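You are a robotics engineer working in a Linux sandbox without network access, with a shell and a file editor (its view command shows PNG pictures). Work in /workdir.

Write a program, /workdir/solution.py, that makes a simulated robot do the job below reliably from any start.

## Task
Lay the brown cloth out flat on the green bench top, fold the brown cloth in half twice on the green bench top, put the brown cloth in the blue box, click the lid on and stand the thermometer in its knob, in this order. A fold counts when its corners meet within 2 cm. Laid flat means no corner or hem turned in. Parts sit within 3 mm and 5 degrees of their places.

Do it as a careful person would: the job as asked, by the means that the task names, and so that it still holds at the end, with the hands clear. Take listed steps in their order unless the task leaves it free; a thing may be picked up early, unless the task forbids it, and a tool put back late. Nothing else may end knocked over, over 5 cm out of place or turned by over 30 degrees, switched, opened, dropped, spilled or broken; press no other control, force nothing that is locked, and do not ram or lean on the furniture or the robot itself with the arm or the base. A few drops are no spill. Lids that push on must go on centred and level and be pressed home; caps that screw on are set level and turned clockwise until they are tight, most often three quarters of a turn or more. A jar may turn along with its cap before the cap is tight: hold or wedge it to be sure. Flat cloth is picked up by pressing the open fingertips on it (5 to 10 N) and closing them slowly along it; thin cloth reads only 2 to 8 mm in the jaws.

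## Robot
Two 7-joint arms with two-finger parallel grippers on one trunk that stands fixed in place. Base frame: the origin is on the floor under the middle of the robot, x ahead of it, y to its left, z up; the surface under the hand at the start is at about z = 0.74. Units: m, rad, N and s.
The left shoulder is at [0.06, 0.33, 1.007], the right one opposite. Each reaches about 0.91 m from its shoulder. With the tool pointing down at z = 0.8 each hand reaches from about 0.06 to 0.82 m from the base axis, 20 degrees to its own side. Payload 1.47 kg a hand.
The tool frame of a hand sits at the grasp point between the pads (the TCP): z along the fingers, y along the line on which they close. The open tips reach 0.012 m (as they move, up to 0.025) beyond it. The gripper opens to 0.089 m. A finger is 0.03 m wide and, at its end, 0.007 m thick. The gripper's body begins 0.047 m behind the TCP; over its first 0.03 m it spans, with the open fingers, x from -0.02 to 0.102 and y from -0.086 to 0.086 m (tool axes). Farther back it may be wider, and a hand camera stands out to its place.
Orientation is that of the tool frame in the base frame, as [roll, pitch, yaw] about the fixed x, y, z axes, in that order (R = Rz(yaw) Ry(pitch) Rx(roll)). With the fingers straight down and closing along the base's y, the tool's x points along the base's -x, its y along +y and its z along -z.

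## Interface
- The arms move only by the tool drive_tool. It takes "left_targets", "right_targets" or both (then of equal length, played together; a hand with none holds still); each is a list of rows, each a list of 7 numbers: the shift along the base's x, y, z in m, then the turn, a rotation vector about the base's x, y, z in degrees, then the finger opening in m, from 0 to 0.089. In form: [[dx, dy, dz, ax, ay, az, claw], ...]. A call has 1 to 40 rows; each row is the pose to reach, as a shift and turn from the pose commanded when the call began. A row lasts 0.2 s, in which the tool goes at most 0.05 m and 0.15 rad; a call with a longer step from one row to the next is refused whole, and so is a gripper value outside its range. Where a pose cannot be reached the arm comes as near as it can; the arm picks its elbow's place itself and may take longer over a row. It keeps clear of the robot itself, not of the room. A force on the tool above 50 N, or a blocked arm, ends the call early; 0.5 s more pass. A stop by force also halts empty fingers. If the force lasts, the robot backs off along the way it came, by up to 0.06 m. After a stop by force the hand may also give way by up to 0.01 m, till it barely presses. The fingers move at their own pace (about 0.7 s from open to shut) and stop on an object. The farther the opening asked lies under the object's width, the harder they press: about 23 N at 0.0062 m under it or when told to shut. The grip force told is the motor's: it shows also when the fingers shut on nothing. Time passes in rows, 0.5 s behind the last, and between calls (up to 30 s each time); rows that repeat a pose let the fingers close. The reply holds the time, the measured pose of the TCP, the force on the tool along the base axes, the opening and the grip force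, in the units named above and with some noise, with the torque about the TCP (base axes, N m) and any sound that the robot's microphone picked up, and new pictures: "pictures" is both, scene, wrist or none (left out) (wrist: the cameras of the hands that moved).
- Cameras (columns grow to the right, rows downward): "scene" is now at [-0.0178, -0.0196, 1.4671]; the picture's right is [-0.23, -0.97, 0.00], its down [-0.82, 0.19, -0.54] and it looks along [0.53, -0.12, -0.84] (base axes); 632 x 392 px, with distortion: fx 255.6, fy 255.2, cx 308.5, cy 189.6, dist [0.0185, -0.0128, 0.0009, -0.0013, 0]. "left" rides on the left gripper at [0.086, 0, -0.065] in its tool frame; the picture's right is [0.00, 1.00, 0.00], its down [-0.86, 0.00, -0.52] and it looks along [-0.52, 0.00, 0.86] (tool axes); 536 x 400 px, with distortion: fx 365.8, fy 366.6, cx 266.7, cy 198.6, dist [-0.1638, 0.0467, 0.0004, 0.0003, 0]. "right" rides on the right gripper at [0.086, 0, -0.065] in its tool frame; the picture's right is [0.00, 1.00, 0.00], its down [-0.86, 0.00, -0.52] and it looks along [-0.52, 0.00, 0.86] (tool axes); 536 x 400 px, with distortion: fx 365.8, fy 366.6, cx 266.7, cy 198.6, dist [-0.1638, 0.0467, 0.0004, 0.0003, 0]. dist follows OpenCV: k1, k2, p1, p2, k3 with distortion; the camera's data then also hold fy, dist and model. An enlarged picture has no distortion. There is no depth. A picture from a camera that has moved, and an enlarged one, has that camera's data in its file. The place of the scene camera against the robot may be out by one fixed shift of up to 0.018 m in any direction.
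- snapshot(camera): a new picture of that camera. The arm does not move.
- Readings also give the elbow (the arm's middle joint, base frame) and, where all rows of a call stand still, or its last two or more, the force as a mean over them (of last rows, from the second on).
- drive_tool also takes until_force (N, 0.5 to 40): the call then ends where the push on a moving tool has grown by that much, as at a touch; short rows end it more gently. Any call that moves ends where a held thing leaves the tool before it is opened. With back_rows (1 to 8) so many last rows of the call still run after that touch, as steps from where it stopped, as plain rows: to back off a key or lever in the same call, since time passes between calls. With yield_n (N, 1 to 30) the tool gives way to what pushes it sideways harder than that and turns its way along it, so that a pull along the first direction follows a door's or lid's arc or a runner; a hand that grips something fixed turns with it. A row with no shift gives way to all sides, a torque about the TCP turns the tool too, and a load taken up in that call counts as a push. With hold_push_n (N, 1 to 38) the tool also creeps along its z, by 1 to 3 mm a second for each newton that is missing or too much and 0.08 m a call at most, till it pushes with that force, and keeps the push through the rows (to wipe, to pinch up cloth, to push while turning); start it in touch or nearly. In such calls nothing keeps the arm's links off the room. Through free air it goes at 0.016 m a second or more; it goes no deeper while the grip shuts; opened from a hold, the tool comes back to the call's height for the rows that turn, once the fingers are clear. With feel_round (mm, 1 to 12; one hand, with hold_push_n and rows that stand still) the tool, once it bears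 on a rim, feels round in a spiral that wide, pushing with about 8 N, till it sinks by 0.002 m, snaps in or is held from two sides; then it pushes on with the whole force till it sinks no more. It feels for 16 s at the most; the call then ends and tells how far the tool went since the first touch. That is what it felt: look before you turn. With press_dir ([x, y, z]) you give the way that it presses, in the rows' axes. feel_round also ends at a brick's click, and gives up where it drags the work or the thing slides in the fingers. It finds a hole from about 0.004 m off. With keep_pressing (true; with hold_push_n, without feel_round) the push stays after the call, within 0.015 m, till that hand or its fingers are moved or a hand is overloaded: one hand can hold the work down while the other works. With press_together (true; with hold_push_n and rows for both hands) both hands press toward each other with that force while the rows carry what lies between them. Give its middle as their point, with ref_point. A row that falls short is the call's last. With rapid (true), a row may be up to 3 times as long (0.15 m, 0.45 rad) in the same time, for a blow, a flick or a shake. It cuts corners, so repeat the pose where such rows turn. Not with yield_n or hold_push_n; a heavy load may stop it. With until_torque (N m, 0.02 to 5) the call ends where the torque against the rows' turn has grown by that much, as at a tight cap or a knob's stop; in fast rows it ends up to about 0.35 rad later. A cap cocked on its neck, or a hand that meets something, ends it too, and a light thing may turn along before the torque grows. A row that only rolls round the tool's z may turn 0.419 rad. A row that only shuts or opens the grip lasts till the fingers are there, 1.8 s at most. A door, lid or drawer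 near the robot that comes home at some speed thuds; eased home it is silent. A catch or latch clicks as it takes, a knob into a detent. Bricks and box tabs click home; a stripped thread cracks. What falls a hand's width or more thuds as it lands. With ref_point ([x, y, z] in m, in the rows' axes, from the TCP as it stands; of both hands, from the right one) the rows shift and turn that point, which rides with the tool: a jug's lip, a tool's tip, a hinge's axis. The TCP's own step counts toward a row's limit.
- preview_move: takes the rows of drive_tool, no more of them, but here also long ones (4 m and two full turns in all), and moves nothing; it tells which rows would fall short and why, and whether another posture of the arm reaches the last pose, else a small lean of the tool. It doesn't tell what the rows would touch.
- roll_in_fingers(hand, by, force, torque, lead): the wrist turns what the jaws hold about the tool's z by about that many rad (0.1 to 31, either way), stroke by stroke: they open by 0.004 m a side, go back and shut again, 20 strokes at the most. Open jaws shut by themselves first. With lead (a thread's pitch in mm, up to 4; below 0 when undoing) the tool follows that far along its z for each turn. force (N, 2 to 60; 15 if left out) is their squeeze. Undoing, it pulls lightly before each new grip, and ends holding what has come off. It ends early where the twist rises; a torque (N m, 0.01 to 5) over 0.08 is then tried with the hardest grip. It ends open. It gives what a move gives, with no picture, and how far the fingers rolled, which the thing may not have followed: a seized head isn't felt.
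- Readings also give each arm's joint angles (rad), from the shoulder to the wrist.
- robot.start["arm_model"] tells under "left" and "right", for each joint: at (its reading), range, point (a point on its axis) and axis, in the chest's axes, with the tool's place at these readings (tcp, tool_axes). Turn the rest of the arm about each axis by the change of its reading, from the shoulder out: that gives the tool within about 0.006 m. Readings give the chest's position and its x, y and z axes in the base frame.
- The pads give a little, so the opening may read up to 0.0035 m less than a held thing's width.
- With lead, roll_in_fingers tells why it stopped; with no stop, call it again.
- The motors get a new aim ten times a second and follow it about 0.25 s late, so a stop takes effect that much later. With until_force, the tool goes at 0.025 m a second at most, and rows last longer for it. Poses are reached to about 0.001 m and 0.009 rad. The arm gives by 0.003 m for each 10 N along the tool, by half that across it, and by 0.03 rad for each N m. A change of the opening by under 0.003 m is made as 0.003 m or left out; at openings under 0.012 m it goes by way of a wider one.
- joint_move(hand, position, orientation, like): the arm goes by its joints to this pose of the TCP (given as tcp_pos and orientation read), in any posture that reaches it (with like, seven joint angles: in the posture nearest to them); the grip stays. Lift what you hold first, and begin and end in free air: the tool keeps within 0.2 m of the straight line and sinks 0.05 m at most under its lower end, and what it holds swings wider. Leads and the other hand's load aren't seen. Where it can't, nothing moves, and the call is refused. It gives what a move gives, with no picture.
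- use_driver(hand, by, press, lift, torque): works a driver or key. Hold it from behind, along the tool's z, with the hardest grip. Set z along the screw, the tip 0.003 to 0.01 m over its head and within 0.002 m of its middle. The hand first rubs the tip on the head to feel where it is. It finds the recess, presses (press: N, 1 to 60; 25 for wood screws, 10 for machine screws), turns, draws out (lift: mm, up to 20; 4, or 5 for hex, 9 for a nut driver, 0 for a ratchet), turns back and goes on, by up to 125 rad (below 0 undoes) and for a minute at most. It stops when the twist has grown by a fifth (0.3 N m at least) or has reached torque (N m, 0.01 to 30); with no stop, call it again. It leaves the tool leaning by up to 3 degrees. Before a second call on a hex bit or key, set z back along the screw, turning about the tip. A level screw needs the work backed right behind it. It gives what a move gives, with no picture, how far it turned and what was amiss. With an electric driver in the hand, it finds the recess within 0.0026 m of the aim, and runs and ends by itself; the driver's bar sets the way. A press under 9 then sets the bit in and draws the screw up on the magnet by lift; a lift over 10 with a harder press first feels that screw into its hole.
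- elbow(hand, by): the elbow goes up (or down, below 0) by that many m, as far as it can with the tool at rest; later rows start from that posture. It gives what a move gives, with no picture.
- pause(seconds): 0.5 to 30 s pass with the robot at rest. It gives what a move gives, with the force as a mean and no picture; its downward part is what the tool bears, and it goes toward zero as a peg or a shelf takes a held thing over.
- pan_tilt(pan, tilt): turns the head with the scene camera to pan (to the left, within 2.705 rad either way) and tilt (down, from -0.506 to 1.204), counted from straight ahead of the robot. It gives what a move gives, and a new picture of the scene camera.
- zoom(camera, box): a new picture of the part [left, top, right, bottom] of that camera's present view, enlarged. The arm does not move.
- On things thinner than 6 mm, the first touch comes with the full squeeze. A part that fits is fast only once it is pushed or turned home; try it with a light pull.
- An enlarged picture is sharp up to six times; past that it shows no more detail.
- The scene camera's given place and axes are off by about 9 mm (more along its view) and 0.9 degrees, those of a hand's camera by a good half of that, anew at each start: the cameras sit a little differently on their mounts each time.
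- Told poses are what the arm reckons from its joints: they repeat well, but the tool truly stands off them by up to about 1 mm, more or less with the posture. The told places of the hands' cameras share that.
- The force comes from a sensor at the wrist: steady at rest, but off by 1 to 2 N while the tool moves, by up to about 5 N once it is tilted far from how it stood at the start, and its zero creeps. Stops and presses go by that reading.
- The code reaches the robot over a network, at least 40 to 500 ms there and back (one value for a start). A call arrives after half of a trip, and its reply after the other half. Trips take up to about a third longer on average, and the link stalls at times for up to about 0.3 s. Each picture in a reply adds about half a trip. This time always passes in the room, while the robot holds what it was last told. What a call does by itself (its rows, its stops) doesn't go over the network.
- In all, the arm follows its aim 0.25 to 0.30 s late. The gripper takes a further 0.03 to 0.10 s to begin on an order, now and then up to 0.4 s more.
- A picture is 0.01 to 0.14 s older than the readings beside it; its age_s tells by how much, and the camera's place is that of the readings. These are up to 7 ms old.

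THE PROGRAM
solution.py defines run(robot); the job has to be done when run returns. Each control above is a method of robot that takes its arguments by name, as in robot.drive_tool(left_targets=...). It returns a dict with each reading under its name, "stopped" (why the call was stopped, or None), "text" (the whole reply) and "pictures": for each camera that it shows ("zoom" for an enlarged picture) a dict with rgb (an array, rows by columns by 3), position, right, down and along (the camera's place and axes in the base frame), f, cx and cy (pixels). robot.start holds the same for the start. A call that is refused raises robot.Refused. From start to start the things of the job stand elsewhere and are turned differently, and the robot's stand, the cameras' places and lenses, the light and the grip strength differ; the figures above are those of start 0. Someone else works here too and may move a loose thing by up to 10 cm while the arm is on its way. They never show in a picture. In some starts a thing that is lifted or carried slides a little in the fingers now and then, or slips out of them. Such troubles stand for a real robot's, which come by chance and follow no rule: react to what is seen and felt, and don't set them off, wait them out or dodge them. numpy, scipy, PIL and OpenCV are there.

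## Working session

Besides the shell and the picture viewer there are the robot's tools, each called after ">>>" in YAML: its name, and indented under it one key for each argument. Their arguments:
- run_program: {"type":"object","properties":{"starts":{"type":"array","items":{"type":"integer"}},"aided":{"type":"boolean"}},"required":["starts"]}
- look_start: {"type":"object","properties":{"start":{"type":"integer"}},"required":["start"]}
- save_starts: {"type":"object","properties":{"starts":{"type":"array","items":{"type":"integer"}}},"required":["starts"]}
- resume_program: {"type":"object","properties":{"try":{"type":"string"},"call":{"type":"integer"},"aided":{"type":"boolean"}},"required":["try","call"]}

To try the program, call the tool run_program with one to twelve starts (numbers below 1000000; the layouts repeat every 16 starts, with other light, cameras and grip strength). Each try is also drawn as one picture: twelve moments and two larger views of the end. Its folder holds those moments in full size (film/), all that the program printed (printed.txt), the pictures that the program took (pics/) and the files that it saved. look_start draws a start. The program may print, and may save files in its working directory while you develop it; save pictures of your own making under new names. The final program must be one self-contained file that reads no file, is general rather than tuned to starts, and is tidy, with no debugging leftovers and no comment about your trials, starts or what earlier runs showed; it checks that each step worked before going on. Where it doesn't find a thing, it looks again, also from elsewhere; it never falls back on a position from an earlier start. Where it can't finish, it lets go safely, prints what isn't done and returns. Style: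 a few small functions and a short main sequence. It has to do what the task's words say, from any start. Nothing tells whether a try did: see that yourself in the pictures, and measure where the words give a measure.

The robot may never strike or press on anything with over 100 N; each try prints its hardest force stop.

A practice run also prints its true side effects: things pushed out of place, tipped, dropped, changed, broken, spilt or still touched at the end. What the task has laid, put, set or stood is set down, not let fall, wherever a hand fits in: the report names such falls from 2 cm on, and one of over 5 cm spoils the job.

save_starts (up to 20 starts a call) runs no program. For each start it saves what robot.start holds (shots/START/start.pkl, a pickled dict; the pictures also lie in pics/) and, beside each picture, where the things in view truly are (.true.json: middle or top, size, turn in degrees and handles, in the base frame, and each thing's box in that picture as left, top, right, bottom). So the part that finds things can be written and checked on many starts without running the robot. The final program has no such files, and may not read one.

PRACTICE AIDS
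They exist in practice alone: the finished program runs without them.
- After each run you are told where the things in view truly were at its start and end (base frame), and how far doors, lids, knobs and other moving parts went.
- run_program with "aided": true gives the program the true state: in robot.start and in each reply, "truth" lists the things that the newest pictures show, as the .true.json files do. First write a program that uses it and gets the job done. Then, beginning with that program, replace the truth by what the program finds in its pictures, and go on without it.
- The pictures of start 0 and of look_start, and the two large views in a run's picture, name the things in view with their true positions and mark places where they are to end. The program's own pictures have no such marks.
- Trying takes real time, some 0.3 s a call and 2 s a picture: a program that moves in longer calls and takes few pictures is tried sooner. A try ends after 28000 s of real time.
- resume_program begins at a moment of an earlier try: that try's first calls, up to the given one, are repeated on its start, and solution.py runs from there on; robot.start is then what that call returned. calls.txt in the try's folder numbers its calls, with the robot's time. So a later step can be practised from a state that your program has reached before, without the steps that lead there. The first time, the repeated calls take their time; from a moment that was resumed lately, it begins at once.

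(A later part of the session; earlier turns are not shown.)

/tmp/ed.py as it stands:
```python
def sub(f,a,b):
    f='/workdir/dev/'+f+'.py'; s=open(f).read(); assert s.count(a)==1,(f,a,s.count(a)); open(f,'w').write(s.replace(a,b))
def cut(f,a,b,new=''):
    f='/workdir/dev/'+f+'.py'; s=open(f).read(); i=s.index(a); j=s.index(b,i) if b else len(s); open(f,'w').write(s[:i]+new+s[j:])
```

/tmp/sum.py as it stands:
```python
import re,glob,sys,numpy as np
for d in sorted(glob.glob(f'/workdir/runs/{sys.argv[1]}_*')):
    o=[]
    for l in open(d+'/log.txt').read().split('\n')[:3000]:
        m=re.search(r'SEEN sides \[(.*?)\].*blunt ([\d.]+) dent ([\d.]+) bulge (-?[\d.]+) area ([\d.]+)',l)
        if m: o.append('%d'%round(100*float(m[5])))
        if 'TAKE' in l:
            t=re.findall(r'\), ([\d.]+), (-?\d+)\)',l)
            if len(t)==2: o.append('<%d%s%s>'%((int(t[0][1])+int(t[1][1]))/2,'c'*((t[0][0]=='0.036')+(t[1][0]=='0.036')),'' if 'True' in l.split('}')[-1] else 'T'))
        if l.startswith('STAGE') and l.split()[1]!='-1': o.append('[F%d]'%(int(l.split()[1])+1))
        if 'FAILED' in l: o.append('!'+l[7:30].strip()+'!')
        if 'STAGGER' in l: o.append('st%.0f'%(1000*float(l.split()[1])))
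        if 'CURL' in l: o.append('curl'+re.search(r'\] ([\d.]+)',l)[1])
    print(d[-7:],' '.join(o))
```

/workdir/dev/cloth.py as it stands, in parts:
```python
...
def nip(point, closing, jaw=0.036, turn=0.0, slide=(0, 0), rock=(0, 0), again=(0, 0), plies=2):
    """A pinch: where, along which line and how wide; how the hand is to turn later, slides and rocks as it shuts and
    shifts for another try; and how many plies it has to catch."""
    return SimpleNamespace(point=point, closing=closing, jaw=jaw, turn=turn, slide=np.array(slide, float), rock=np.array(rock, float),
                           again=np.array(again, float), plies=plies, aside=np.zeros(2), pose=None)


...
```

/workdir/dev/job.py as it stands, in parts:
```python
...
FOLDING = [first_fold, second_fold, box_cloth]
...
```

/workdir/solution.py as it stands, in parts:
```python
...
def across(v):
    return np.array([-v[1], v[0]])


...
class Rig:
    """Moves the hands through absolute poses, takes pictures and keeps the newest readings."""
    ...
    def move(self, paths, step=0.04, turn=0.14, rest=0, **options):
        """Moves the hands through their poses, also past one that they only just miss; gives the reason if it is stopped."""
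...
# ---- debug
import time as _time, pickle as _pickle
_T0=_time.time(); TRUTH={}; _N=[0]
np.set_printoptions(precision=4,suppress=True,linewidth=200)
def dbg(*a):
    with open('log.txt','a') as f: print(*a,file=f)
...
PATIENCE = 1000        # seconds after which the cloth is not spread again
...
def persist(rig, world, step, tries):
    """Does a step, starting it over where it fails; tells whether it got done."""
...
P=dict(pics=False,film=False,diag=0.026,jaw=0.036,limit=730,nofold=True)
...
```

```bash
cd /workdir; cat ex.sh; wc -l dev/*.py; cat dev/job.py dev/m1.py; grep -n "DBG\|P\[\|P\.get\|dbg" dev/core.py dev/vision.py dev/outline.py dev/survey.py dev/cloth.py dev/fold.py dev/lid.py dev/thermo.py dev/job.py
```

```text
#!/bin/bash
# ex.sh main staterun 'dict'
cd /workdir; sed "s/__P__/dict($3)/" dev/$1.py > dev/_e.py; ./mk.sh _e $2
    14 dev/_e.py
   414 dev/cloth.py
   139 dev/cloth_old.py
   212 dev/core.py
    45 dev/dbg.py
    25 dev/e1.py
    12 dev/e10.py
     9 dev/e11.py
    23 dev/e12.py
    26 dev/e13.py
    36 dev/e14.py
     6 dev/e15.py
    11 dev/e16.py
    24 dev/e17.py
    26 dev/e18.py
    22 dev/e19.py
    30 dev/e2.py
    22 dev/e3.py
    33 dev/e4.py
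    23 dev/e5.py
    27 dev/e6.py
    27 dev/e7.py
    20 dev/e8.py
    40 dev/e9.py
    96 dev/fold.py
   160 dev/job.py
    33 dev/kin.py
    67 dev/lib0.py
   141 dev/lid.py
    14 dev/m1.py
    11 dev/m2.py
    37 dev/m3.py
    18 dev/off.py
   118 dev/outline.py
   132 dev/survey.py
    29 dev/t_cal.py
    30 dev/t_cal2.py
    13 dev/t_tips.py
   167 dev/thermo.py
   145 dev/vision.py
    17 dev/x1.py
  2494 total

# ------------------------------------------------------------------ the job

def work_place(world):
    """The middle of a square for the spread cloth, beside the box and clear of the stand."""
    middle = np.array([max(0.3, world.bench[:, 0].min() + 0.035), world.box[1] + 0.2]) + CLOTH / 2
    for _ in range(10):
        middle[0] += 0.01 * (gap(slab(np.r_[middle, 0], CLOTH, 0), solid("stand", world.stand)) < 0.035)
    return middle


def free_place(world, start, outline, obstacles):
    """The place nearest to the start at which outline(place) is on the bench, clear of (obstacle, distance) pairs."""
    def cost(place):
        crowded = sum(max(0, distance - gap(outline(place), obstacle)) for obstacle, distance in obstacles)
        return 50 * crowded + np.linalg.norm(place[:2] - start[:2]) + abs(place[2] - start[2]) / 1000

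    places = [start + [dx, dy, turn] for dx in np.arange(-0.12, 0.2, 0.02) for dy in np.arange(0, 0.4, 0.02)
              for turn in {0, -wrapped(start[2], 90)}]
    return min((p for p in places if inset(world, outline(p)).min() > 0.005 and 0.24 < stretch_of("left", p) < 0.7), key=cost)


def make_room(rig, world):
    """Moves the thermometer and the lid aside where they are in the cloth's way."""
    world.middle = work_place(world)
    locate(rig, world, "lid")
    stand, thermometer = small_things(rig, world)
    swept = slab(np.r_[world.middle, 0], (CLOTH + 0.24, CLOTH + 0.06), 0)
    if gap(thermometer, swept) < 0:
        hand, seen = find_thermometer(rig, world, "left")
        place = free_place(world, np.r_[seen.middle[:2], 0], lambda p: rings(at(p, 0), [(0, 0.05)]),
                           [(swept, 0.04), (stand, 0.015), (solid("lid", world.lid), 0.015)])
        move_thermometer(rig, world, hand, seen, place, upright=False)
        stand, thermometer = small_things(rig, world)
        if gap(thermometer, swept) < 0:
            raise Failed("the thermometer is still in the way")
    needed = slab(np.r_[world.middle + [0.02, 0], 0], CLOTH + 0.12, 0)
    if gap(solid("lid", world.lid), needed) < 0:
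        place = free_place(world, world.lid, lambda p: solid("lid", p), [(needed, 0.015), (stand, 0.025), (thermometer, 0.025)])
        dbg("lid to", place)  #DBG
        shift_lid(rig, world, place)
        if gap(solid("lid", world.lid), needed) < -0.03:
            raise Failed("the lid is still in the way")


FOLDING = [first_fold, second_fold, box_cloth]
PATIENCE = 1000        # seconds after which the cloth is not spread again


def corner_is_out(rig, cloth, corner, within):
    """Whether a corner that looks blunt only curls up: seen from the cloth's middle it then reaches its place."""
    hand = min(SIDE, key=lambda h: stretch_of(h, corner))
    pose = eye_pose(hand, at(corner, BENCH), 0.2, wrist_yaw(hand, heading(corner - cloth.middle)))
    view = look_from(rig, hand, [above(hand, pose), pose])
    rig.park(hand)
    dbg("   CURL", corner, np.linalg.norm(cloth_outline(view) - corner, axis=1).min().round(4), cloth.blunt)  #DBG
    return (grown(view.mask("brown"), -1) & view.region(rings(at(corner, BENCH), [(0, within)]))).any()


def lies_flat(rig, cloth, slack):
    """Whether the cloth covers its whole square, out to the corners."""
    blunt = 0.0125 + slack
    return (cloth.area > (0.995 - 3 * slack) * CLOTH ** 2 and abs(cloth.sides - FULL).max() < 0.02 + slack
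            and max(cloth.dent, cloth.bulge / 2, cloth.blunt.max() / 3) < 0.008 + slack
            and all(corner_is_out(rig, cloth, corner, blunt) for corner in cloth.corners[cloth.blunt > blunt]))


def folds_shown(cloth):
    """How many neat folds the outline shows; 0 for anything else."""
    short, long = sorted((cloth.sides[::2], cloth.sides[1::2]), key=sum)
    if max(cloth.dent, cloth.bulge) > 0.015 or short.min() < 0.145:
        return 0
    if short.max() < 0.17 and abs(long - FULL).max() < 0.017:
        return 1
    return 2 if cloth.sides.max() < 0.178 else 0


def lies_packed(cloth):
    return cloth.boxed > 0.99 and cloth.area > 0.2 * CLOTH ** 2 and cloth.sides.max() < 0.195 and cloth.dent < 0.02


def next_move(rig, cloth, last, slack):
    """The move that follows the last one, now that the cloth lies like this."""
    if cloth.boxed > 0.05:
        return unpack
    if P.get("nofold"): return spread_once  #DBG
    if last in (spread_once, first_fold) and lies_flat(rig, cloth, slack):
        return first_fold
    if last in (first_fold, second_fold) and folds_shown(cloth) == 1:
        return second_fold
    if folds_shown(cloth) == 2: dbg("   STAGGER", stagger(cloth))  #DBG
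    if folds_shown(cloth) == 2 and (last is box_cloth or last is second_fold and stagger(cloth) < 0.025):
        return box_cloth
    return unfold if last in (second_fold, box_cloth) and cloth.area < 0.33 * CLOTH ** 2 else spread_once


def pack_cloth(rig, world):
    """Spreads the cloth, folds it twice and lays it in the box; spreads it anew where a fold doesn't come out neat."""
    move, area, world.let_go, world.scraped, world.fussy, world.misses = None, 0, [], [], 99, 0
    for count in range(60):
        cloth = see_cloth(rig, world)
        if move is box_cloth and lies_packed(cloth):
            return
        last, move = move, next_move(rig, cloth, move, 0.0004 * np.clip(count - 5, 0, 15))
        world.misses = (world.misses + 1) * (move is last)
        if world.misses > 3 and move in FOLDING:
            move = unfold if move is box_cloth else spread_once
        if rig.last["time_s"] > PATIENCE + 150 * (move in FOLDING):
            break
        if _time.time() - _T0 > P["limit"] + 400 * (move in FOLDING): break  #DBG
        world.shun, area = 0.1 if cloth.area > area + 0.0004 else 1.0, cloth.area
        dbg("STAGE", FOLDING.index(move) if move in FOLDING else -1 - (move is unpack), "real %d" % (_time.time() - _T0)); dbg_state(rig, world)  #DBG
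        P["pics"] = P["film"] and move in FOLDING[1:]  #DBG
        try:
            move(rig, world, cloth)
        except Failed as trouble:
            dbg("FAILED", trouble)  #DBG
            put_cloth_down(rig, world, move is spread_once and not cloth.spread)
        if move is spread_once:
            world.let_go = [rig.pose(hand).pos[:2] for hand in SIDE]
        rig.park()
    raise Failed("the cloth does not come out neat")


def put_cloth_down(rig, world, heap):
    """After a mishap, a heap or a cloth that is held high or near the bench's edge is drawn out; else it is only let go."""
    for hand in SIDE:
        pos = rig.pose(hand).pos
        if rig.grip[hand] == 0 and holds(rig, hand) and (heap or pos[2] > BENCH + 0.1 or inset(world, pos)[0] < 0.015):
            with contextlib.suppress(Failed):
                return trail_out(rig, world, hand)
    let_go(rig)


def let_go(rig):
    """Lowers what the hands still hold till it rests, and opens the fingers."""
    shut = [hand for hand in SIDE if rig.grip[hand] == 0]
    lowered = {hand: rig.pose(hand).but(pos=at(rig.pose(hand).pos, BENCH + TIP)) for hand in shut if holds(rig, hand)}
    if lowered:
        rig.move(lowered, step=0.01, until_force=3)
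    if shut:
        rig.move({hand: rig.pose(hand).but(grip=rig.width(hand) + 0.025) for hand in shut}, rest=2)


def persist(rig, world, step, tries):
    """Does a step, starting it over where it fails; tells whether it got done."""
    for _ in range(tries):
        try:
            step(rig, world)
            rig.park()
            dbg("DONE", step.__name__, "real %d" % (_time.time() - _T0)); dbg_state(rig, world)  #DBG
            return True
        except (Failed, rig.robot.Refused) as trouble:
            print("Trouble:", trouble)
            dbg("FAILED", trouble)  #DBG
            let_go(rig)
            rig.park()
    return False


P=dict(pics=False,film=False,diag=0.026,jaw=0.036,limit=730,nofold=True)
VARIANTS=__P__
def run(robot):
    rig, world = Rig(robot), SimpleNamespace()
    dbg_truth(robot.start)
    import os; k=int((re.findall(r'start(\d+)',os.getcwd())+[0])[0]); P['k']=k
    for group in VARIANTS['v']: P.update(group[k%len(group)]); dbg('VARIANT',group[k%len(group)],os.getcwd(),k)
    steps = [(survey, 3, "finding the things"), (make_room, 4, "making room"), (pack_cloth, 2, "folding and packing the cloth"),
             (close_box, 4, "clicking the lid on"), (stand_in_knob, 4, "standing the thermometer in the knob")]
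    for k, (step, tries, _) in enumerate(steps):
        if not persist(rig, world, step, tries):
            print("Not done:", "; ".join(name for *_, name in steps[k:]))
            return
    print("Done.")
dev/core.py:124:        dbg_call(self, name, args)  #DBG
dev/core.py:169:        dbg("   PREVIEW", text[:300].replace("\n", " "))  #DBG
dev/survey.py:23:    dbg("   FIT", name, place, "%.2f" % misfit, dbg_true(name))  #DBG
dev/survey.py:109:    dbg("calibrated", [np.median(np.abs(m)).round(2) for m in misfits(x)], x[18:])  #DBG
dev/cloth.py:20:    dbg_cloth(); dbg_save("cloth", (cloth.view, cloth.line, TRUTH.get("brown cloth")))  #DBG
dev/cloth.py:21:    dbg("   SEEN sides", cloth.sides, "blunt %.4f dent %.4f bulge %.4f area %.3f boxed %.2f" % (cloth.blunt.max(), cloth.dent, cloth.bulge, cloth.area / CLOTH ** 2, cloth.boxed))  #DBG
dev/cloth.py:79:             pictures="wrist" if P.get("pics") else "none",  #DBG
dev/cloth.py:96:        dbg("   stray", stray); dbg_cloth("hover")  #DBG
dev/cloth.py:111:                 pictures="wrist" if P.get("pics") else "none",  #DBG
dev/cloth.py:147:                    pictures="both" if P.get("pics") else "none",  #DBG
dev/cloth.py:163:        dbg("half", self.half)  #DBG
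dev/cloth.py:208:           pictures="wrist" if P.get("pics") else "none",  #DBG
dev/cloth.py:219:    dbg("   smooth", [rig.force(h)[2] for h in nips])  #DBG
dev/cloth.py:227:           pictures="wrist" if P.get("pics") else "none",  #DBG
dev/cloth.py:237:    n = nip(tip.pos + (P["diag"] + 0.003 * (not slide)) * inward, across(inward), P["jaw"], slide=slide * P["jaw"] / 2 * inward, again=0.005 * inward)
dev/cloth.py:288:    dbg("   tucked", [int(heading(-across(h))) for h in hems], np.round(lacks, 3), blunt.round(1), "scraped", np.round(world.scraped))  #DBG
dev/cloth.py:391:    dbg("plans", [(round(float(c), 2), n["left"].point, n["right"].point, int(t), w) for c, n, t, w in plans[:3]])  #DBG
dev/cloth.py:398:    dbg("   TAKE", {h: (n.point, n.jaw, int(n.turn)) for h, n in nips.items()}, over_edge)  #DBG
dev/fold.py:34:    if P.get("pics"): rig.look("right"); dbg_cloth("off")  #DBG
dev/fold.py:42:    dbg("   LEFT", hand, "%.2f" % view.mask("brown")[view.region(slab(beside, (0.02, 0.024), BENCH))].mean())  #DBG
dev/fold.py:52:    dbg_cloth("held")  #DBG
dev/fold.py:75:    dbg_cloth("laid")  #DBG
dev/fold.py:92:    dbg_cloth("hung")  #DBG
dev/fold.py:95:    dbg_cloth("laid")  #DBG
dev/lid.py:66:    dbg("   KNOB", found[:2], "%.2f" % misfit, dbg_true("lid"))  #DBG
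dev/lid.py:101:    dbg("   ASKEW", place - world.box, "%.2f" % misfit, dbg_true("lid"), dbg_true("box")); dbg_save("askew", [view])  #DBG
dev/lid.py:113:        dbg("   pressed", depth, dbg_true("lid"), dbg_true("box"), rig.sounds[heard:])  #DBG
dev/thermo.py:54:    if best: dbg("   TH", best.middle, best.tilt, int(best.way), [(f.tilt, round(float(f.misfit), 2)) for f in fits], dbg_true("thermometer"))  #DBG
dev/thermo.py:72:    dbg_save("th", views)  #DBG
dev/thermo.py:115:        dbg(dbg_true("thermometer"))  #DBG
dev/thermo.py:144:        dbg("   sunk", sunk, dbg_true("thermometer"), dbg_true("lid"))  #DBG
dev/job.py:40:        dbg("lid to", place)  #DBG
dev/job.py:56:    dbg("   CURL", corner, np.linalg.norm(cloth_outline(view) - corner, axis=1).min().round(4), cloth.blunt)  #DBG
dev/job.py:86:    if P.get("nofold"): return spread_once  #DBG
dev/job.py:91:    if folds_shown(cloth) == 2: dbg("   STAGGER", stagger(cloth))  #DBG
dev/job.py:110:        if _time.time() - _T0 > P["limit"] + 400 * (move in FOLDING): break  #DBG
dev/job.py:112:        dbg("STAGE", FOLDING.index(move) if move in FOLDING else -1 - (move is unpack), "real %d" % (_time.time() - _T0)); dbg_state(rig, world)  #DBG
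dev/job.py:113:        P["pics"] = P["film"] and move in FOLDING[1:]  #DBG
dev/job.py:117:            dbg("FAILED", trouble)  #DBG
dev/job.py:151:            dbg("DONE", step.__name__, "real %d" % (_time.time() - _T0)); dbg_state(rig, world)  #DBG
dev/job.py:155:            dbg("FAILED", trouble)  #DBG
```

```bash
cd /workdir; cat mk.sh; sed -n 1,30p dev/core.py; sed -n 112,212p dev/core.py; for r in 76,82 108,114 143,150 204,211 224,240; do echo "--- $r"; sed -n ${r}p dev/cloth.py; done; python3 /tmp/sum.py 056; grep -h "^.*DONE\|STAGE" tries/055*/printed.txt 2>/dev/null | head -5; ls
```

```text
#!/bin/bash
# mk.sh main [run-with-state]
cd /workdir; cat dev/core.py dev/dbg.py dev/vision.py dev/outline.py dev/survey.py dev/cloth.py dev/fold.py dev/lid.py dev/thermo.py dev/job.py dev/$1.py > solution.py
if [ -n "$2" ]; then python3 - "$2" <<'P'
import sys
st=[l[6:].strip() for l in open(f'/workdir/runs/{sys.argv[1]}/log.txt') if l.startswith('STATE')][-1]
s=open('/workdir/solution.py').read().replace('__S__',st); open('/workdir/solution.py','w').write(s)
P
fi
python3 -c "import solution"; date
import contextlib
import itertools
import re
import cv2
import numpy as np
from types import SimpleNamespace
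from scipy.ndimage import gaussian_filter1d, maximum_filter1d
from scipy.optimize import least_squares
from scipy.spatial.transform import Rotation as Rot

BENCH = 0.74
SIDE = {"left": 1, "right": -1}          # the sign of y on each hand's own side
SHOULDER = {hand: np.array([0.06, 0.33 * sign]) for hand, sign in SIDE.items()}
OPEN = 0.089
UP = np.array([0, 0, 1.0])
HOME_JOINTS = [0.6, -0.75, -0.6, 2.15, -0.4, 1.6, -1.5]
DOWN = Rot.from_euler("xyz", [np.pi, 0, np.pi])


class Failed(Exception):
    """A step could not be done."""


def unit(v):
    return np.asarray(v, float) / np.linalg.norm(v)


def heading(v):
    return np.degrees(np.arctan2(v[1], v[0]))


class Rig:
    """Moves the hands through absolute poses, takes pictures and keeps the newest readings."""

    def __init__(self, robot):
        self.robot, self.last, self.sounds = robot, robot.start, []
        self.grip = {hand: OPEN for hand in SIDE}
        self.mounts = {camera: np.zeros(6) for camera in ("left", "right", "scene")}

    def call(self, name, **args):
        self.last = {**self.last, **getattr(self.robot, name)(**args)}
        self.sounds += [line for line in self.last["text"].splitlines() if line.startswith("heard")]
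        dbg_call(self, name, args)  #DBG
        return self.last

    def pose(self, hand):
        rot = Rot.from_euler("xyz", self.last[hand + "_orientation"])
        return pose_of(hand, self.last[hand + "_tcp_pos"], rot, self.grip[hand])

    def force(self, hand):
        return np.array(self.last[hand + "_contact_force"], float)

    def width(self, hand):
        return self.last[hand + "_grip_width"]

    def steps(self, paths, step, turn):
        """Cuts equally long lists of poses, one for each hand, into short steps; the present poses come first."""
        paths = {h: [self.pose(h)] + (p if isinstance(p, list) else [p]) for h, p in paths.items()}
        steps = [{h: p[0] for h, p in paths.items()}]
        for k in range(1, len(next(iter(paths.values())))):
            legs = {h: (p[k - 1], p[k]) for h, p in paths.items()}
            count = int(max(1 + max(np.linalg.norm(b.pos - a.pos) / step,
                                    np.radians(abs(b.yaw - a.yaw) + np.linalg.norm(b.lean - a.lean)) / turn)
                            for a, b in legs.values()))
            steps += [{h: a.toward(b, (i + 1) / count) for h, (a, b) in legs.items()} for i in range(count)]
        return steps

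    def targets(self, steps):
        return {h + "_targets": [self.row(origin, s[h]) for s in steps[1:]] for h, origin in steps[0].items()}

    def move(self, paths, step=0.04, turn=0.14, rest=0, **options):
        """Moves the hands through their poses, also past one that they only just miss; gives the reason if it is stopped."""
        steps = self.steps(paths, step, turn)
        steps += steps[-1:] * rest
        for _ in range(8):
            self.grip.update({h: p.grip for h, p in steps[:41][-1].items()})
            reply = self.call("drive_tool", **self.targets(steps[:41]), **options)
            short = re.search(r"row (\d+): .* short by ([\d.]+) m", reply["text"])
            left = steps[1 + (int(short[1]) if short else 40):]
            if reply["stopped"] or not left or short and float(short[2]) > 0.015:
                break
            steps = self.steps({h: [s[h] for s in left] for h in paths}, step, turn)
        return self.last["stopped"]

    def reaches(self, paths):
        """Whether the arms could follow these paths."""
        text = self.robot.preview_move(**self.targets(self.steps(paths, 0.15, 0.8)))["text"]
        dbg("   PREVIEW", text[:300].replace("\n", " "))  #DBG
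        return all(float(short) < 0.004 for short in re.findall(r"short by ([\d.]+) m", text))

    @staticmethod
    def row(origin, pose):
        turn = (pose.rot * origin.rot.inv()).as_rotvec(degrees=True)
        return [float(v) for v in (*(pose.pos - origin.pos), *turn, np.clip(pose.grip, 0, OPEN))]

    def home(self, hand):
        return Pose([0.35, 0.44 * SIDE[hand], 1.1], 90 * SIDE[hand])

    def reset_posture(self, hand):
        goal = self.home(hand)
        with contextlib.suppress(self.robot.Refused):
            self.call("joint_move", hand=hand, position=goal.pos.tolist(),
                      orientation=goal.rot.as_euler("xyz").tolist(), like=HOME_JOINTS)

    def look(self, camera):
        return View(self.call("snapshot", camera=camera)["pictures"][camera], camera, self.mounts[camera])

    def zoom(self, view, points):
        """An enlarged picture of the part of a present view that shows these points."""
        pixels, size = view.pixels(points), view.rgb.shape[1::-1]
        low, high = np.clip(pixels.min(0), 0, np.subtract(size, 40)), np.clip(pixels.max(0), 40, size)
        picture = self.call("zoom", camera=view.camera, box=[int(v) for v in (*low, *high)])["pictures"]["zoom"]
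        return View(picture, view.camera, self.mounts[view.camera])

    def go(self, paths, **options):
        """A move that has to arrive."""
        if self.move(paths, **options):
            raise Failed("a move was cut short: " + self.last["stopped"])
        for hand, path in paths.items():
            if np.linalg.norm(self.pose(hand).pos - (path[-1] if isinstance(path, list) else path).pos) > 0.018:
                raise Failed("the %s hand fell short of its aim" % hand)

    def park(self, *hands):
        """Raises the hands and takes them out of the scene camera's view, in their home posture."""
        hands = hands or SIDE
        self.move({h: [above(h, self.pose(h)), self.home(h)] for h in hands}, step=0.048)
        for hand in hands:
            if np.linalg.norm(self.pose(hand).pos - self.home(hand).pos) > 0.02:
                self.move({hand: [above(hand, self.pose(hand)), self.home(hand)]})
            if np.abs(np.subtract(self.last[hand + "_joint angles"], HOME_JOINTS)).max() > 0.3:
                self.reset_posture(hand)
--- 76,82
def press(rig, strokes, force, rows, **options):
    """Keeps the fingertips pressed down while each hand goes from its first pose to its second, by these parts."""
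    rig.call("drive_tool", hold_push_n=force, press_dir=[0, 0, -1], **options,
             pictures="wrist" if P.get("pics") else "none",  #DBG
             **{h + "_targets": [rig.row(start, start.toward(end, part)) for part in rows] for h, (start, end) in strokes.items()})
    rig.grip.update({h: end.grip for h, (_, end) in strokes.items()})

--- 108,114
        press(rig, {h: (pose, pose.but(lean=pose.lean + nips[h].rock, grip=0.0).placing([0, 0, TIP], pose.point([0, 0, TIP]) + at(slide, 0)))
                    for h, (pose, slide) in grips.items()}, force, np.r_[1:count + 1, count] / count)
        rig.move({h: rig.pose(h).moved(0.02 * UP) for h in grips}, step=0.012, rest=1,
                 pictures="wrist" if P.get("pics") else "none",  #DBG
                 )
        grips = {h: (pose.moved(at(slide + nips[h].again, 0), grip=pose.grip + 0.006), np.zeros(2))
                 for h, (pose, slide) in grips.items() if not holds(rig, h, nips[h].plies)}
--- 143,150
    def through(self, *steps, **options):
        """Moves through these steps, and makes sure that every hand still holds the cloth."""
        poses = [self.poses(*step) for step in steps]
        self.rig.go({h: [p[h] for p in poses] for h in self.nips}, **options,
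                    pictures="both" if P.get("pics") else "none",  #DBG
                    )
        if not all(holds(self.rig, h) for h in self.nips):
            raise Failed("the cloth has slipped out of the fingers")
--- 204,211
    rig.go({h: [pose.moved(0.04 * UP), pose.moved(0.015 * UP)] for h, (pose, _) in paths.items()}, step=0.015)
    rig.go({h: pose for h, (pose, _) in paths.items()}, step=0.008)
    press(rig, paths, 5, np.r_[[0] * 6, np.linspace(0, 1, 14)])
    rig.go({h: rig.pose(h).moved(0.05 * UP) for h in paths}, step=0.02,
           pictures="wrist" if P.get("pics") else "none",  #DBG
           )


--- 224,240
    """Opens the fingers a little and draws them off the standing crease, so that it falls their way."""
    poses = {h: rig.pose(h).but(grip=0.018) for h in shifts}
    rig.go(poses, rest=2,
           pictures="wrist" if P.get("pics") else "none",  #DBG
           )
    rig.move({h: [p.moved(at(shifts[h], 0.004)), p.moved(at(shifts[h], 0.05))] for h, p in poses.items()}, step=0.012)


# ------------------------------------------------------------------ spreading and folding

def corner_nip(tip, hem, slide):
    """A pinch on the diagonal of a free corner."""
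    inward = unit(tip.ahead + tip.behind)
    n = nip(tip.pos + (P["diag"] + 0.003 * (not slide)) * inward, across(inward), P["jaw"], slide=slide * P["jaw"] / 2 * inward, again=0.005 * inward)
    n.hem, n.inward, n.free = hem, inward, True
    return n

start49 39 <-8T> !the cloth has slipped o! 36 <-48> 50 !the cloth does not come! 50 !the cloth does not come!
start50 38 <22cT> 81 <89c> 64 <-95cc> 86 !the cloth does not come! 86 !the cloth does not come!
start51 30 <12T> 76 <26> 94 !the cloth does not come! 94 !the cloth does not come!
start52 !the knob is not where i! 36 <11cT> 86 <-2cc> 93 <91cc> 92 !the cloth does not come! 92 !the cloth does not come!
start53 32 <14T> 84 <-91> 88 !the cloth does not come! 88 !the cloth does not come!
start54 34 <12ccT> 88 <-91cc> 93 <87cc> 89 !the cloth does not come! 89 !the cloth does not come!
start55 35 <8T> 73 <-85> 100 !the cloth does not come! 100 !the cloth does not come!
start56 33 <20cT> 85 <-93cc> 102 <90cc> 103 !the cloth does not come! 103 !the cloth does not come!
start57 33 <-7T> 86 <-90> 101 !the cloth does not come! 101 !the cloth does not come!
start58 35 <11cT> 84 <-97cc> 99 <-87cc> 99 !the cloth does not come! 99 !the cloth does not come!
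start60 34 <4cT> 66 <19cc> 79 <92c> 91 !the cloth does not come! 91 !the cloth does not come!
start61 34 <39T> 77 <-98> 73 <-88> 95 !the cloth does not come! 95 !the cloth does not come!
crop.py
dev
dig.py
ex.sh
folds.py
lg.sh
mk.sh
mont.py
pics
runs
shots
solution.py
st.sh
start0
tops.py
```

```bash
cd /workdir; cat > /tmp/final.py <<'EOF'
import re,sys
parts=[open(f'/workdir/dev/{n}.py').read() for n in "core vision outline survey cloth fold lid thermo job main".split()]
s="".join(parts)
s="".join(l for l in s.splitlines(True) if not l.rstrip().endswith('#DBG'))
s=re.sub(r",\n\s+\)\n", ")\n", s)
s=re.sub(r"\n{4,}", "\n\n\n", s)
s=re.sub(r"^PATIENCE = \d+ ", "PATIENCE = %s "%sys.argv[1], s, flags=re.M)
doc='''"""Spreads the cloth, folds it twice, lays it in the box, clicks the lid on and stands the thermometer in its knob.

Things are found by fitting their shapes to the colours in the pictures. The cloth is looked at after every move,
and what it shows decides the next move.
"""
'''
open('/workdir/solution.py','w').write(doc+s)
EOF
cat > dev/main.py <<'EOF'
def run(robot):
    rig, world = Rig(robot), SimpleNamespace()
    steps = [(survey, 3, "finding the things"), (make_room, 4, "making room"), (pack_cloth, 2, "folding and packing the cloth"),
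             (close_box, 4, "clicking the lid on"), (stand_in_knob, 4, "standing the thermometer in the knob")]
    for k, (step, tries, _) in enumerate(steps):
        if not persist(rig, world, step, tries):
            print("Not done:", "; ".join(name for *_, name in steps[k:]))
            return
    print("Done.")
EOF
python3 - <<'EOF'
exec(open('/tmp/ed.py').read())
import os; os.chdir('/workdir')
s=open('dev/cloth.py').read()
s=s.replace('''    n = nip(tip.pos + (P["diag"] + 0.003 * (not slide)) * inward, across(inward), P["jaw"], slide=slide * P["jaw"] / 2 * inward, again=0.005 * inward)''','''    n = nip(tip.pos + (0.026 if slide else 0.029) * inward, across(inward), 0.036, slide=slide * 0.018 * inward, again=0.005 * inward)''')
open('dev/cloth.py','w').write(s)
EOF
python3 /tmp/final.py 400; python3 /tmp/undef.py solution.py; grep -n "dbg\|P\[\|P\.get\|_time\|_T0\|truth" solution.py; python3 -c "import solution"; wc -l solution.py
for d in runs/0[3-5]*; do n=${d%%_*}; echo $n; done | uniq -c | tr '\n' ' '; echo
for r in 056 055 054 053 052 051 050 049 048 047 046 045; do f=$(ls -d runs/${r}_* | head -1); echo $f $(ls -d runs/${r}_* | wc -l) $(grep "STAGE\|DONE" $f/log.txt | tail -1); done; head -20 runs/055_start41/log.txt | cut -c1-150; nproc
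```

```text
undefined set()
unused ['__init__', '__init__', '__init__', '__init__']
1554 solution.py
      1 runs/030       1 runs/031       1 runs/032       1 runs/033       1 runs/034       1 runs/035       1 runs/036      12 runs/037      12 runs/038       1 runs/039       1 runs/040       1 runs/041       1 runs/042       1 runs/043       1 runs/044       1 runs/045       1 runs/046      12 runs/047       1 runs/048      12 runs/049      12 runs/050      12 runs/051      12 runs/052      12 runs/053      12 runs/054      12 runs/055      12 runs/056 
runs/056_start49 12 STAGE -1 real 486
runs/055_start32 12 STAGE -1 real 1131
runs/054_start17 12 STAGE -1 real 2222
runs/053_start0 12 STAGE 1 real 1146
runs/052_start0 12 STAGE -2 real 1287
runs/051_start0 12 STAGE -1 real 1030
runs/050_start0 12 STAGE -1 real 1001
runs/049_start0 12 STAGE -2 real 978
runs/048_start4 1
runs/047_start0 12 STAGE -1 real 1222
runs/046_start6 1 STAGE 2 real 189
runs/045_start6 1
VARIANT {'diag': 0.03} /workdir/runs/055_start41 41
[2] reset_posture<survey<persist joint_move t=5.2 | l [0.3501, 0.4403, 1.0998] y90 l[0, 0] F[0.1, -0.2, 0.3] w0.0888
[3] reset_posture<survey<persist joint_move t=7.5 | r [0.3496, -0.44, 1.1004] y-90 l[0, 0] F[0.1, 0.5, 0.3] w0.0888
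[4] look<search<survey snapshot t=7.5 taken
[5] look<search<locate snapshot t=7.5 taken
[6] zoom<find<search zoom t=7.5 4.69 times
   FIT lid [  0.6128   0.3031 -15.0414] 0.53 ([0.626, 0.288, 0.76], 164.0, 0)
[7] look<search<locate snapshot t=7.5 taken
[8] zoom<find<search zoom t=7.5 3.25 times
   FIT box [ 0.4674 -0.2672  1.1262] 0.49 ([0.47, -0.275, 0.791], -90.0, 0)
[9] survey<persist  t=12.5 | l [0.6591, 0.3024, 1.0003] y180 l[0, 0] F[0.4, -0.1, 0.2] w0.0888 | r [0.5145, -0.2676, 1.0896] y-180 l[0, 0] F[0.2, 0.1,
[10] survey<persist  t=16.3 | l [0.6131, 0.2573, 1.0001] y90 l[0, 0] F[-0.1, 0.1, 0.2] w0.0888 | r [0.4673, -0.2203, 1.0901] y-90 l[0, 0] F[0.2, 0.0, 
[11] survey<persist  t=21.5 | l [0.5664, 0.3032, 1.0003] y-0 l[0, 0] F[0.3, -0.3, 0.5] w0.0888 | r [0.4207, -0.2675, 1.0901] y0 l[0, 0] F[0.0, 0.1, 0.
calibrated [np.float64(0.3), np.float64(0.27), np.float64(0.16), np.float64(0.24), np.float64(0.34), np.float64(0.39), np.float64(0.14), np.float64(0.
[12] park<survey<persist  t=25.4 | l [0.349, 0.4396, 1.1001] y90 l[0, 0] F[-0.2, -0.1, 0.8] w0.0888 q[-2.4, 0.8, 2.5, 2.1, -0.5, 1.7, -1.4] | r [0.349
[13] reset_posture<park<survey joint_move t=29.8 | l [0.3503, 0.4398, 1.1001] y90 l[0, 0] F[0.2, 0.2, 0.3] w0.0888 q[0.6, -0.7, -0.6, 2.1, -0.4, 1.6, 
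[14] reset_posture<park<survey joint_move t=31.0 | r [0.3503, -0.4401, 1.0996] y-90 l[0, 0] F[0.1, 0.1, 0.2] w0.0888 q[0.6, -0.7, -0.6, 2.2, -0.4, 1.6
[15] look<search<survey snapshot t=31.0 taken
[16] look<search<locate snapshot t=31.0 taken
[17] zoom<find<search zoom t=31.0 5.50 times
2
```

```bash
cd /workdir; for d in runs/055_* runs/054_*; do echo $d $(grep "STAGE\|DONE" $d/log.txt | awk '{printf "%s %s %s %s|", $1,$2,$3,$4}' | sed 's/STAGE //g; s/real//g' | cut -c1-260); done
```

```text
runs/055_start32 DONE survey 37|DONE make_room 68|-1 69|-1 274|-1 442|0 702|1 880|-1 1131|
runs/055_start33 DONE survey 43|DONE make_room 150|-1 152|-1 339|-1 466|-1 714|-1 918|-1 1109|-1 1389|-1 1599|
runs/055_start34 DONE survey 50|DONE make_room 163|-1 165|-1 387|-1 551|-1 857|-1 1048|-1 1294|-1 1526|
runs/055_start35 DONE survey 44|DONE make_room 121|-1 123|-1 360|-1 578|-1 837|-1 1005|-1 1273|-1 1525|
runs/055_start37 DONE survey 30|DONE make_room 139|-1 143|-1 359|-1 496|-1 686|-1 912|-1 1105|-1 1295|-1 1499|
runs/055_start38 DONE survey 50|DONE make_room 116|-1 120|-1 352|-1 515|-1 860|-1 1035|-1 1557|
runs/055_start40 DONE survey 48|DONE make_room 105|-1 109|-1 385|-1 758|-1 1214|-1 1490|
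runs/055_start41 DONE survey 47|DONE make_room 80|-1 81|-1 292|-1 407|-1 650|-1 851|-1 1051|-1 1233|0 1484|1 1734|2 2000|
runs/055_start43 DONE survey 54|DONE make_room 167|-1 170|-1 483|-1 720|-1 920|0 1106|1 1304|-1 1592|
runs/055_start44 DONE survey 38|DONE make_room 79|-1 81|-1 322|-1 470|-1 663|-1 851|-1 1105|-1 1296|-1 1578|
runs/055_start46 DONE survey 34|DONE make_room 78|-1 80|-1 333|-1 478|-1 721|0 912|1 1123|-1 1362|
runs/055_start47 DONE survey 42|DONE make_room 82|-1 85|-1 322|-1 597|0 788|1 999|2 1231|-2 1498|
runs/054_start17 DONE survey 32|DONE make_room 105|-1 107|-1 266|-1 380|-1 490|-1 605|-1 734|-1 912|-1 1057|-1 1234|-1 1330|-1 1447|-1 1545|-1 1667|-1 1858|-1 1979|-1 2104|-1 2222|
runs/054_start18 DONE survey 34|DONE make_room 112|-1 114|-1 327|-1 455|-1 584|-1 754|-1 871|-1 972|-1 1109|-1 1232|-1 1338|-1 1437|-1 1539|-1 1672|-1 1828|-1 1959|-1 2091|-1 2225|
runs/054_start19 DONE survey 38|DONE make_room 108|-1 110|-1 302|-1 422|-1 546|-1 662|-1 808|-1 928|-1 1056|-1 1153|-1 1238|-1 1327|-1 1477|-1 1612|-1 1764|-1 1873|-1 1984|-1 2098|-1 2207|
runs/054_start20 DONE survey 41|DONE make_room 76|-1 78|-1 249|0 368|-1 481|-1 655|-1 812|-1 920|0 1013|1 1102|2 1213|DONE pack_cloth 1335|DONE close_box 1397|DONE stand_in_knob 1491|
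runs/054_start21 DONE survey 33|DONE make_room 118|-1 121|-1 332|0 468|1 604|2 762|-2 917|-1 1025|-1 1187|-1 1329|-1 1466|-1 1615|0 1785|1 1928|1 2068|
runs/054_start22 DONE survey 42|DONE make_room 82|-1 83|-1 305|-1 466|0 577|-1 694|-1 802|-1 932|-1 1020|-1 1137|-1 1241|-1 1343|-1 1449|-1 1619|-1 1769|-1 1889|-1 2025|-1 2165|-1 2216|
runs/054_start23 DONE survey 43|DONE make_room 129|-1 131|-1 410|-1 582|-1 727|-1 900|-1 1007|-1 1128|-1 1232|-1 1330|-1 1455|-1 1604|-1 1761|-1 1883|-1 2018|-1 2128|-1 2261|
runs/054_start25 DONE survey 34|DONE make_room 72|-1 74|-1 291|-1 500|-1 680|-1 854|0 960|-1 1061|0 1173|-1 1271|-1 1396|0 1539|1 1665|2 1860|2 1960|DONE pack_cloth 2130|DONE close_box 2205|DONE stand_in_knob 2294|
runs/054_start26 DONE survey 44|DONE make_room 86|-1 89|-1 392|-1 513|-1 637|-1 737|0 841|1 957|-1 1085|-1 1308|-1 1442|-1 1741|0 1883|-1 2017|-1 2223|
runs/054_start27 DONE survey 38|DONE make_room 121|-1 123|-1 327|-1 447|0 577|-1 701|-1 883|-1 1044|-1 1136|-1 1233|-1 1361|-1 1507|-1 1630|-1 1790|-1 1932|-1 2068|-1 2216|
runs/054_start28 DONE survey 39|DONE make_room 84|-1 86|-1 258|-1 413|-1 540|-1 694|-1 829|-1 945|-1 1017|-1 1185|-1 1291|-1 1388|-1 1538|-1 1751|-1 1867|-1 1975|-1 2087|-1 2192|
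runs/054_start29 DONE survey 29|DONE make_room 105|-1 108|-1 309|-1 434|-1 570|-1 694|-1 860|0 979|1 1081|1 1180|-1 1301|-1 1507|-1 1616|-1 1897|-1 2076|0 2226|
```

```bash
cd /workdir; python3 - <<'EOF'
s=open('dev/job.py').read()
s=s.replace('PATIENCE = 1000        # seconds after which the cloth is not spread again','PATIENCE = 1000        # seconds on the clock after which the cloth is not spread again')
s=s.replace('if rig.last["time_s"] > PATIENCE + 150 * (move in FOLDING):','if time.time() - world.began > PATIENCE + 400 * (move in FOLDING):')
s=s.replace('''            dbg("FAILED", trouble)  #DBG
            put_cloth_down''','''            print("Trouble:", trouble)
            put_cloth_down''')
open('dev/job.py','w').write(s)
s=open('dev/core.py').read()
if 'import time\n' not in s: s=s.replace('import re\n','import re\nimport time\n',1)
open('dev/core.py','w').write(s)
s=open('dev/main.py').read()
s=s.replace('SimpleNamespace()','SimpleNamespace(began=time.time())')
open('dev/main.py','w').write(s)
EOF
python3 /tmp/final.py 2400; python3 /tmp/undef.py solution.py; grep -n "dbg\|P\[\|P\.get\|_T0\|truth\|PATIENCE\|time\.\|open(" solution.py; python3 -c "import solution"; sed -n '/^def next_move/,$p' solution.py; sed -n '/^def unfold/,/^def /p' solution.py; grep -n -A3 "^def press\|^def slip_off\|def through" solution.py; cp solution.py /tmp/solution_run57.py
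```

```text
undefined set()
unused ['__init__', '__init__', '__init__', '__init__']
1442:PATIENCE = 2400        # seconds on the clock after which the cloth is not spread again
1500:        if time.time() - world.began > PATIENCE + 400 * (move in FOLDING):
1549:    rig, world = Rig(robot), SimpleNamespace(began=time.time())
def next_move(rig, cloth, last, slack):
    """The move that follows the last one, now that the cloth lies like this."""
    if cloth.boxed > 0.05:
        return unpack
    if last in (spread_once, first_fold) and lies_flat(rig, cloth, slack):
        return first_fold
    if last in (first_fold, second_fold) and folds_shown(cloth) == 1:
        return second_fold
    if folds_shown(cloth) == 2 and (last is box_cloth or last is second_fold and stagger(cloth) < 0.025):
        return box_cloth
    return unfold if last in (second_fold, box_cloth) and cloth.area < 0.33 * CLOTH ** 2 else spread_once


def pack_cloth(rig, world):
    """Spreads the cloth, folds it twice and lays it in the box; spreads it anew where a fold doesn't come out neat."""
    move, area, world.let_go, world.scraped, world.fussy, world.misses = None, 0, [], [], 99, 0
    for count in range(60):
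        cloth = see_cloth(rig, world)
        if move is box_cloth and lies_packed(cloth):
            return
        last, move = move, next_move(rig, cloth, move, 0.0004 * np.clip(count - 5, 0, 15))
        world.misses = (world.misses + 1) * (move is last)
        if world.misses > 3 and move in FOLDING:
            move = unfold if move is box_cloth else spread_once
        if time.time() - world.began > PATIENCE + 400 * (move in FOLDING):
            break
        world.shun, area = 0.1 if cloth.area > area + 0.0004 else 1.0, cloth.area
        try:
            move(rig, world, cloth)
        except Failed as trouble:
            print("Trouble:", trouble)
            put_cloth_down(rig, world, move is spread_once and not cloth.spread)
        if move is spread_once:
            world.let_go = [rig.pose(hand).pos[:2] for hand in SIDE]
        rig.park()
    raise Failed("the cloth does not come out neat")


def put_cloth_down(rig, world, heap):
    """After a mishap, a heap or a cloth that is held high or near the bench's edge is drawn out; else it is only let go."""
    for hand in SIDE:
        pos = rig.pose(hand).pos
        if rig.grip[hand] == 0 and holds(rig, hand) and (heap or pos[2] > BENCH + 0.1 or inset(world, pos)[0] < 0.015):
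            with contextlib.suppress(Failed):
                return trail_out(rig, world, hand)
    let_go(rig)


def let_go(rig):
    """Lowers what the hands still hold till it rests, and opens the fingers."""
    shut = [hand for hand in SIDE if rig.grip[hand] == 0]
    lowered = {hand: rig.pose(hand).but(pos=at(rig.pose(hand).pos, BENCH + TIP)) for hand in shut if holds(rig, hand)}
    if lowered:
        rig.move(lowered, step=0.01, until_force=3)
    if shut:
        rig.move({hand: rig.pose(hand).but(grip=rig.width(hand) + 0.025) for hand in shut}, rest=2)


def persist(rig, world, step, tries):
    """Does a step, starting it over where it fails; tells whether it got done."""
    for _ in range(tries):
        try:
            step(rig, world)
            rig.park()
            return True
        except (Failed, rig.robot.Refused) as trouble:
            print("Trouble:", trouble)
            let_go(rig)
            rig.park()
    return False


def run(robot):
    rig, world = Rig(robot), SimpleNamespace(began=time.time())
    steps = [(survey, 3, "finding the things"), (make_room, 4, "making room"), (pack_cloth, 2, "folding and packing the cloth"),
             (close_box, 4, "clicking the lid on"), (stand_in_knob, 4, "standing the thermometer in the knob")]
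    for k, (step, tries, _) in enumerate(steps):
        if not persist(rig, world, step, tries):
            print("Not done:", "; ".join(name for *_, name in steps[k:]))
            return
    print("Done.")
def unfold(rig, world, cloth):
    """Takes an untidy packet by its top ply, near the open corner, so that it falls open."""
    corner = min(cloth.corners, key=sum)
    inward = unit(cloth.middle - corner)
    n = nip(corner + 0.04 * inward, across(inward), again=0.008 * inward)
    aim(world, {"right": n})
    draw_out(rig, world, "right", n, n.pose)


def unpack(rig, world, cloth):
259:    def through_lens(self, flat):
260-        rays = np.column_stack([np.clip(flat, -1.4, 1.4), np.ones(len(flat))])
261-        return cv2.projectPoints(rays, np.zeros(3), np.zeros(3), self.lens, self.dist)[0].reshape(-1, 2)
262-
--
682:def press(rig, strokes, force, rows, **options):
683-    """Keeps the fingertips pressed down while each hand goes from its first pose to its second, by these parts."""
684-    rig.call("drive_tool", hold_push_n=force, press_dir=[0, 0, -1], **options,
685-             **{h + "_targets": [rig.row(start, start.toward(end, part)) for part in rows] for h, (start, end) in strokes.items()})
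--
745:    def through(self, *steps, **options):
746-        """Moves through these steps, and makes sure that every hand still holds the cloth."""
747-        poses = [self.poses(*step) for step in steps]
748-        self.rig.go({h: [p[h] for p in poses] for h in self.nips}, **options)
--
819:def slip_off(rig, shifts):
820-    """Opens the fingers a little and draws them off the standing crease, so that it falls their way."""
821-    poses = {h: rig.pose(h).but(grip=0.018) for h in shifts}
822-    rig.go(poses, rest=2)
```

```bash
cd /workdir; sed -i 's/except (Failed, rig.robot.Refused) as trouble:/except (Failed, rig.robot.Refused, ValueError, IndexError, cv2.error) as trouble:/' dev/job.py; python3 /tmp/final.py 2400; python3 -c "import solution"; grep -n "as trouble" solution.py; cp solution.py /tmp/solution_run57.py
```

```text
551:        except Failed as trouble:
1505:        except Failed as trouble:
1541:        except (Failed, rig.robot.Refused, ValueError, IndexError, cv2.error) as trouble:
```

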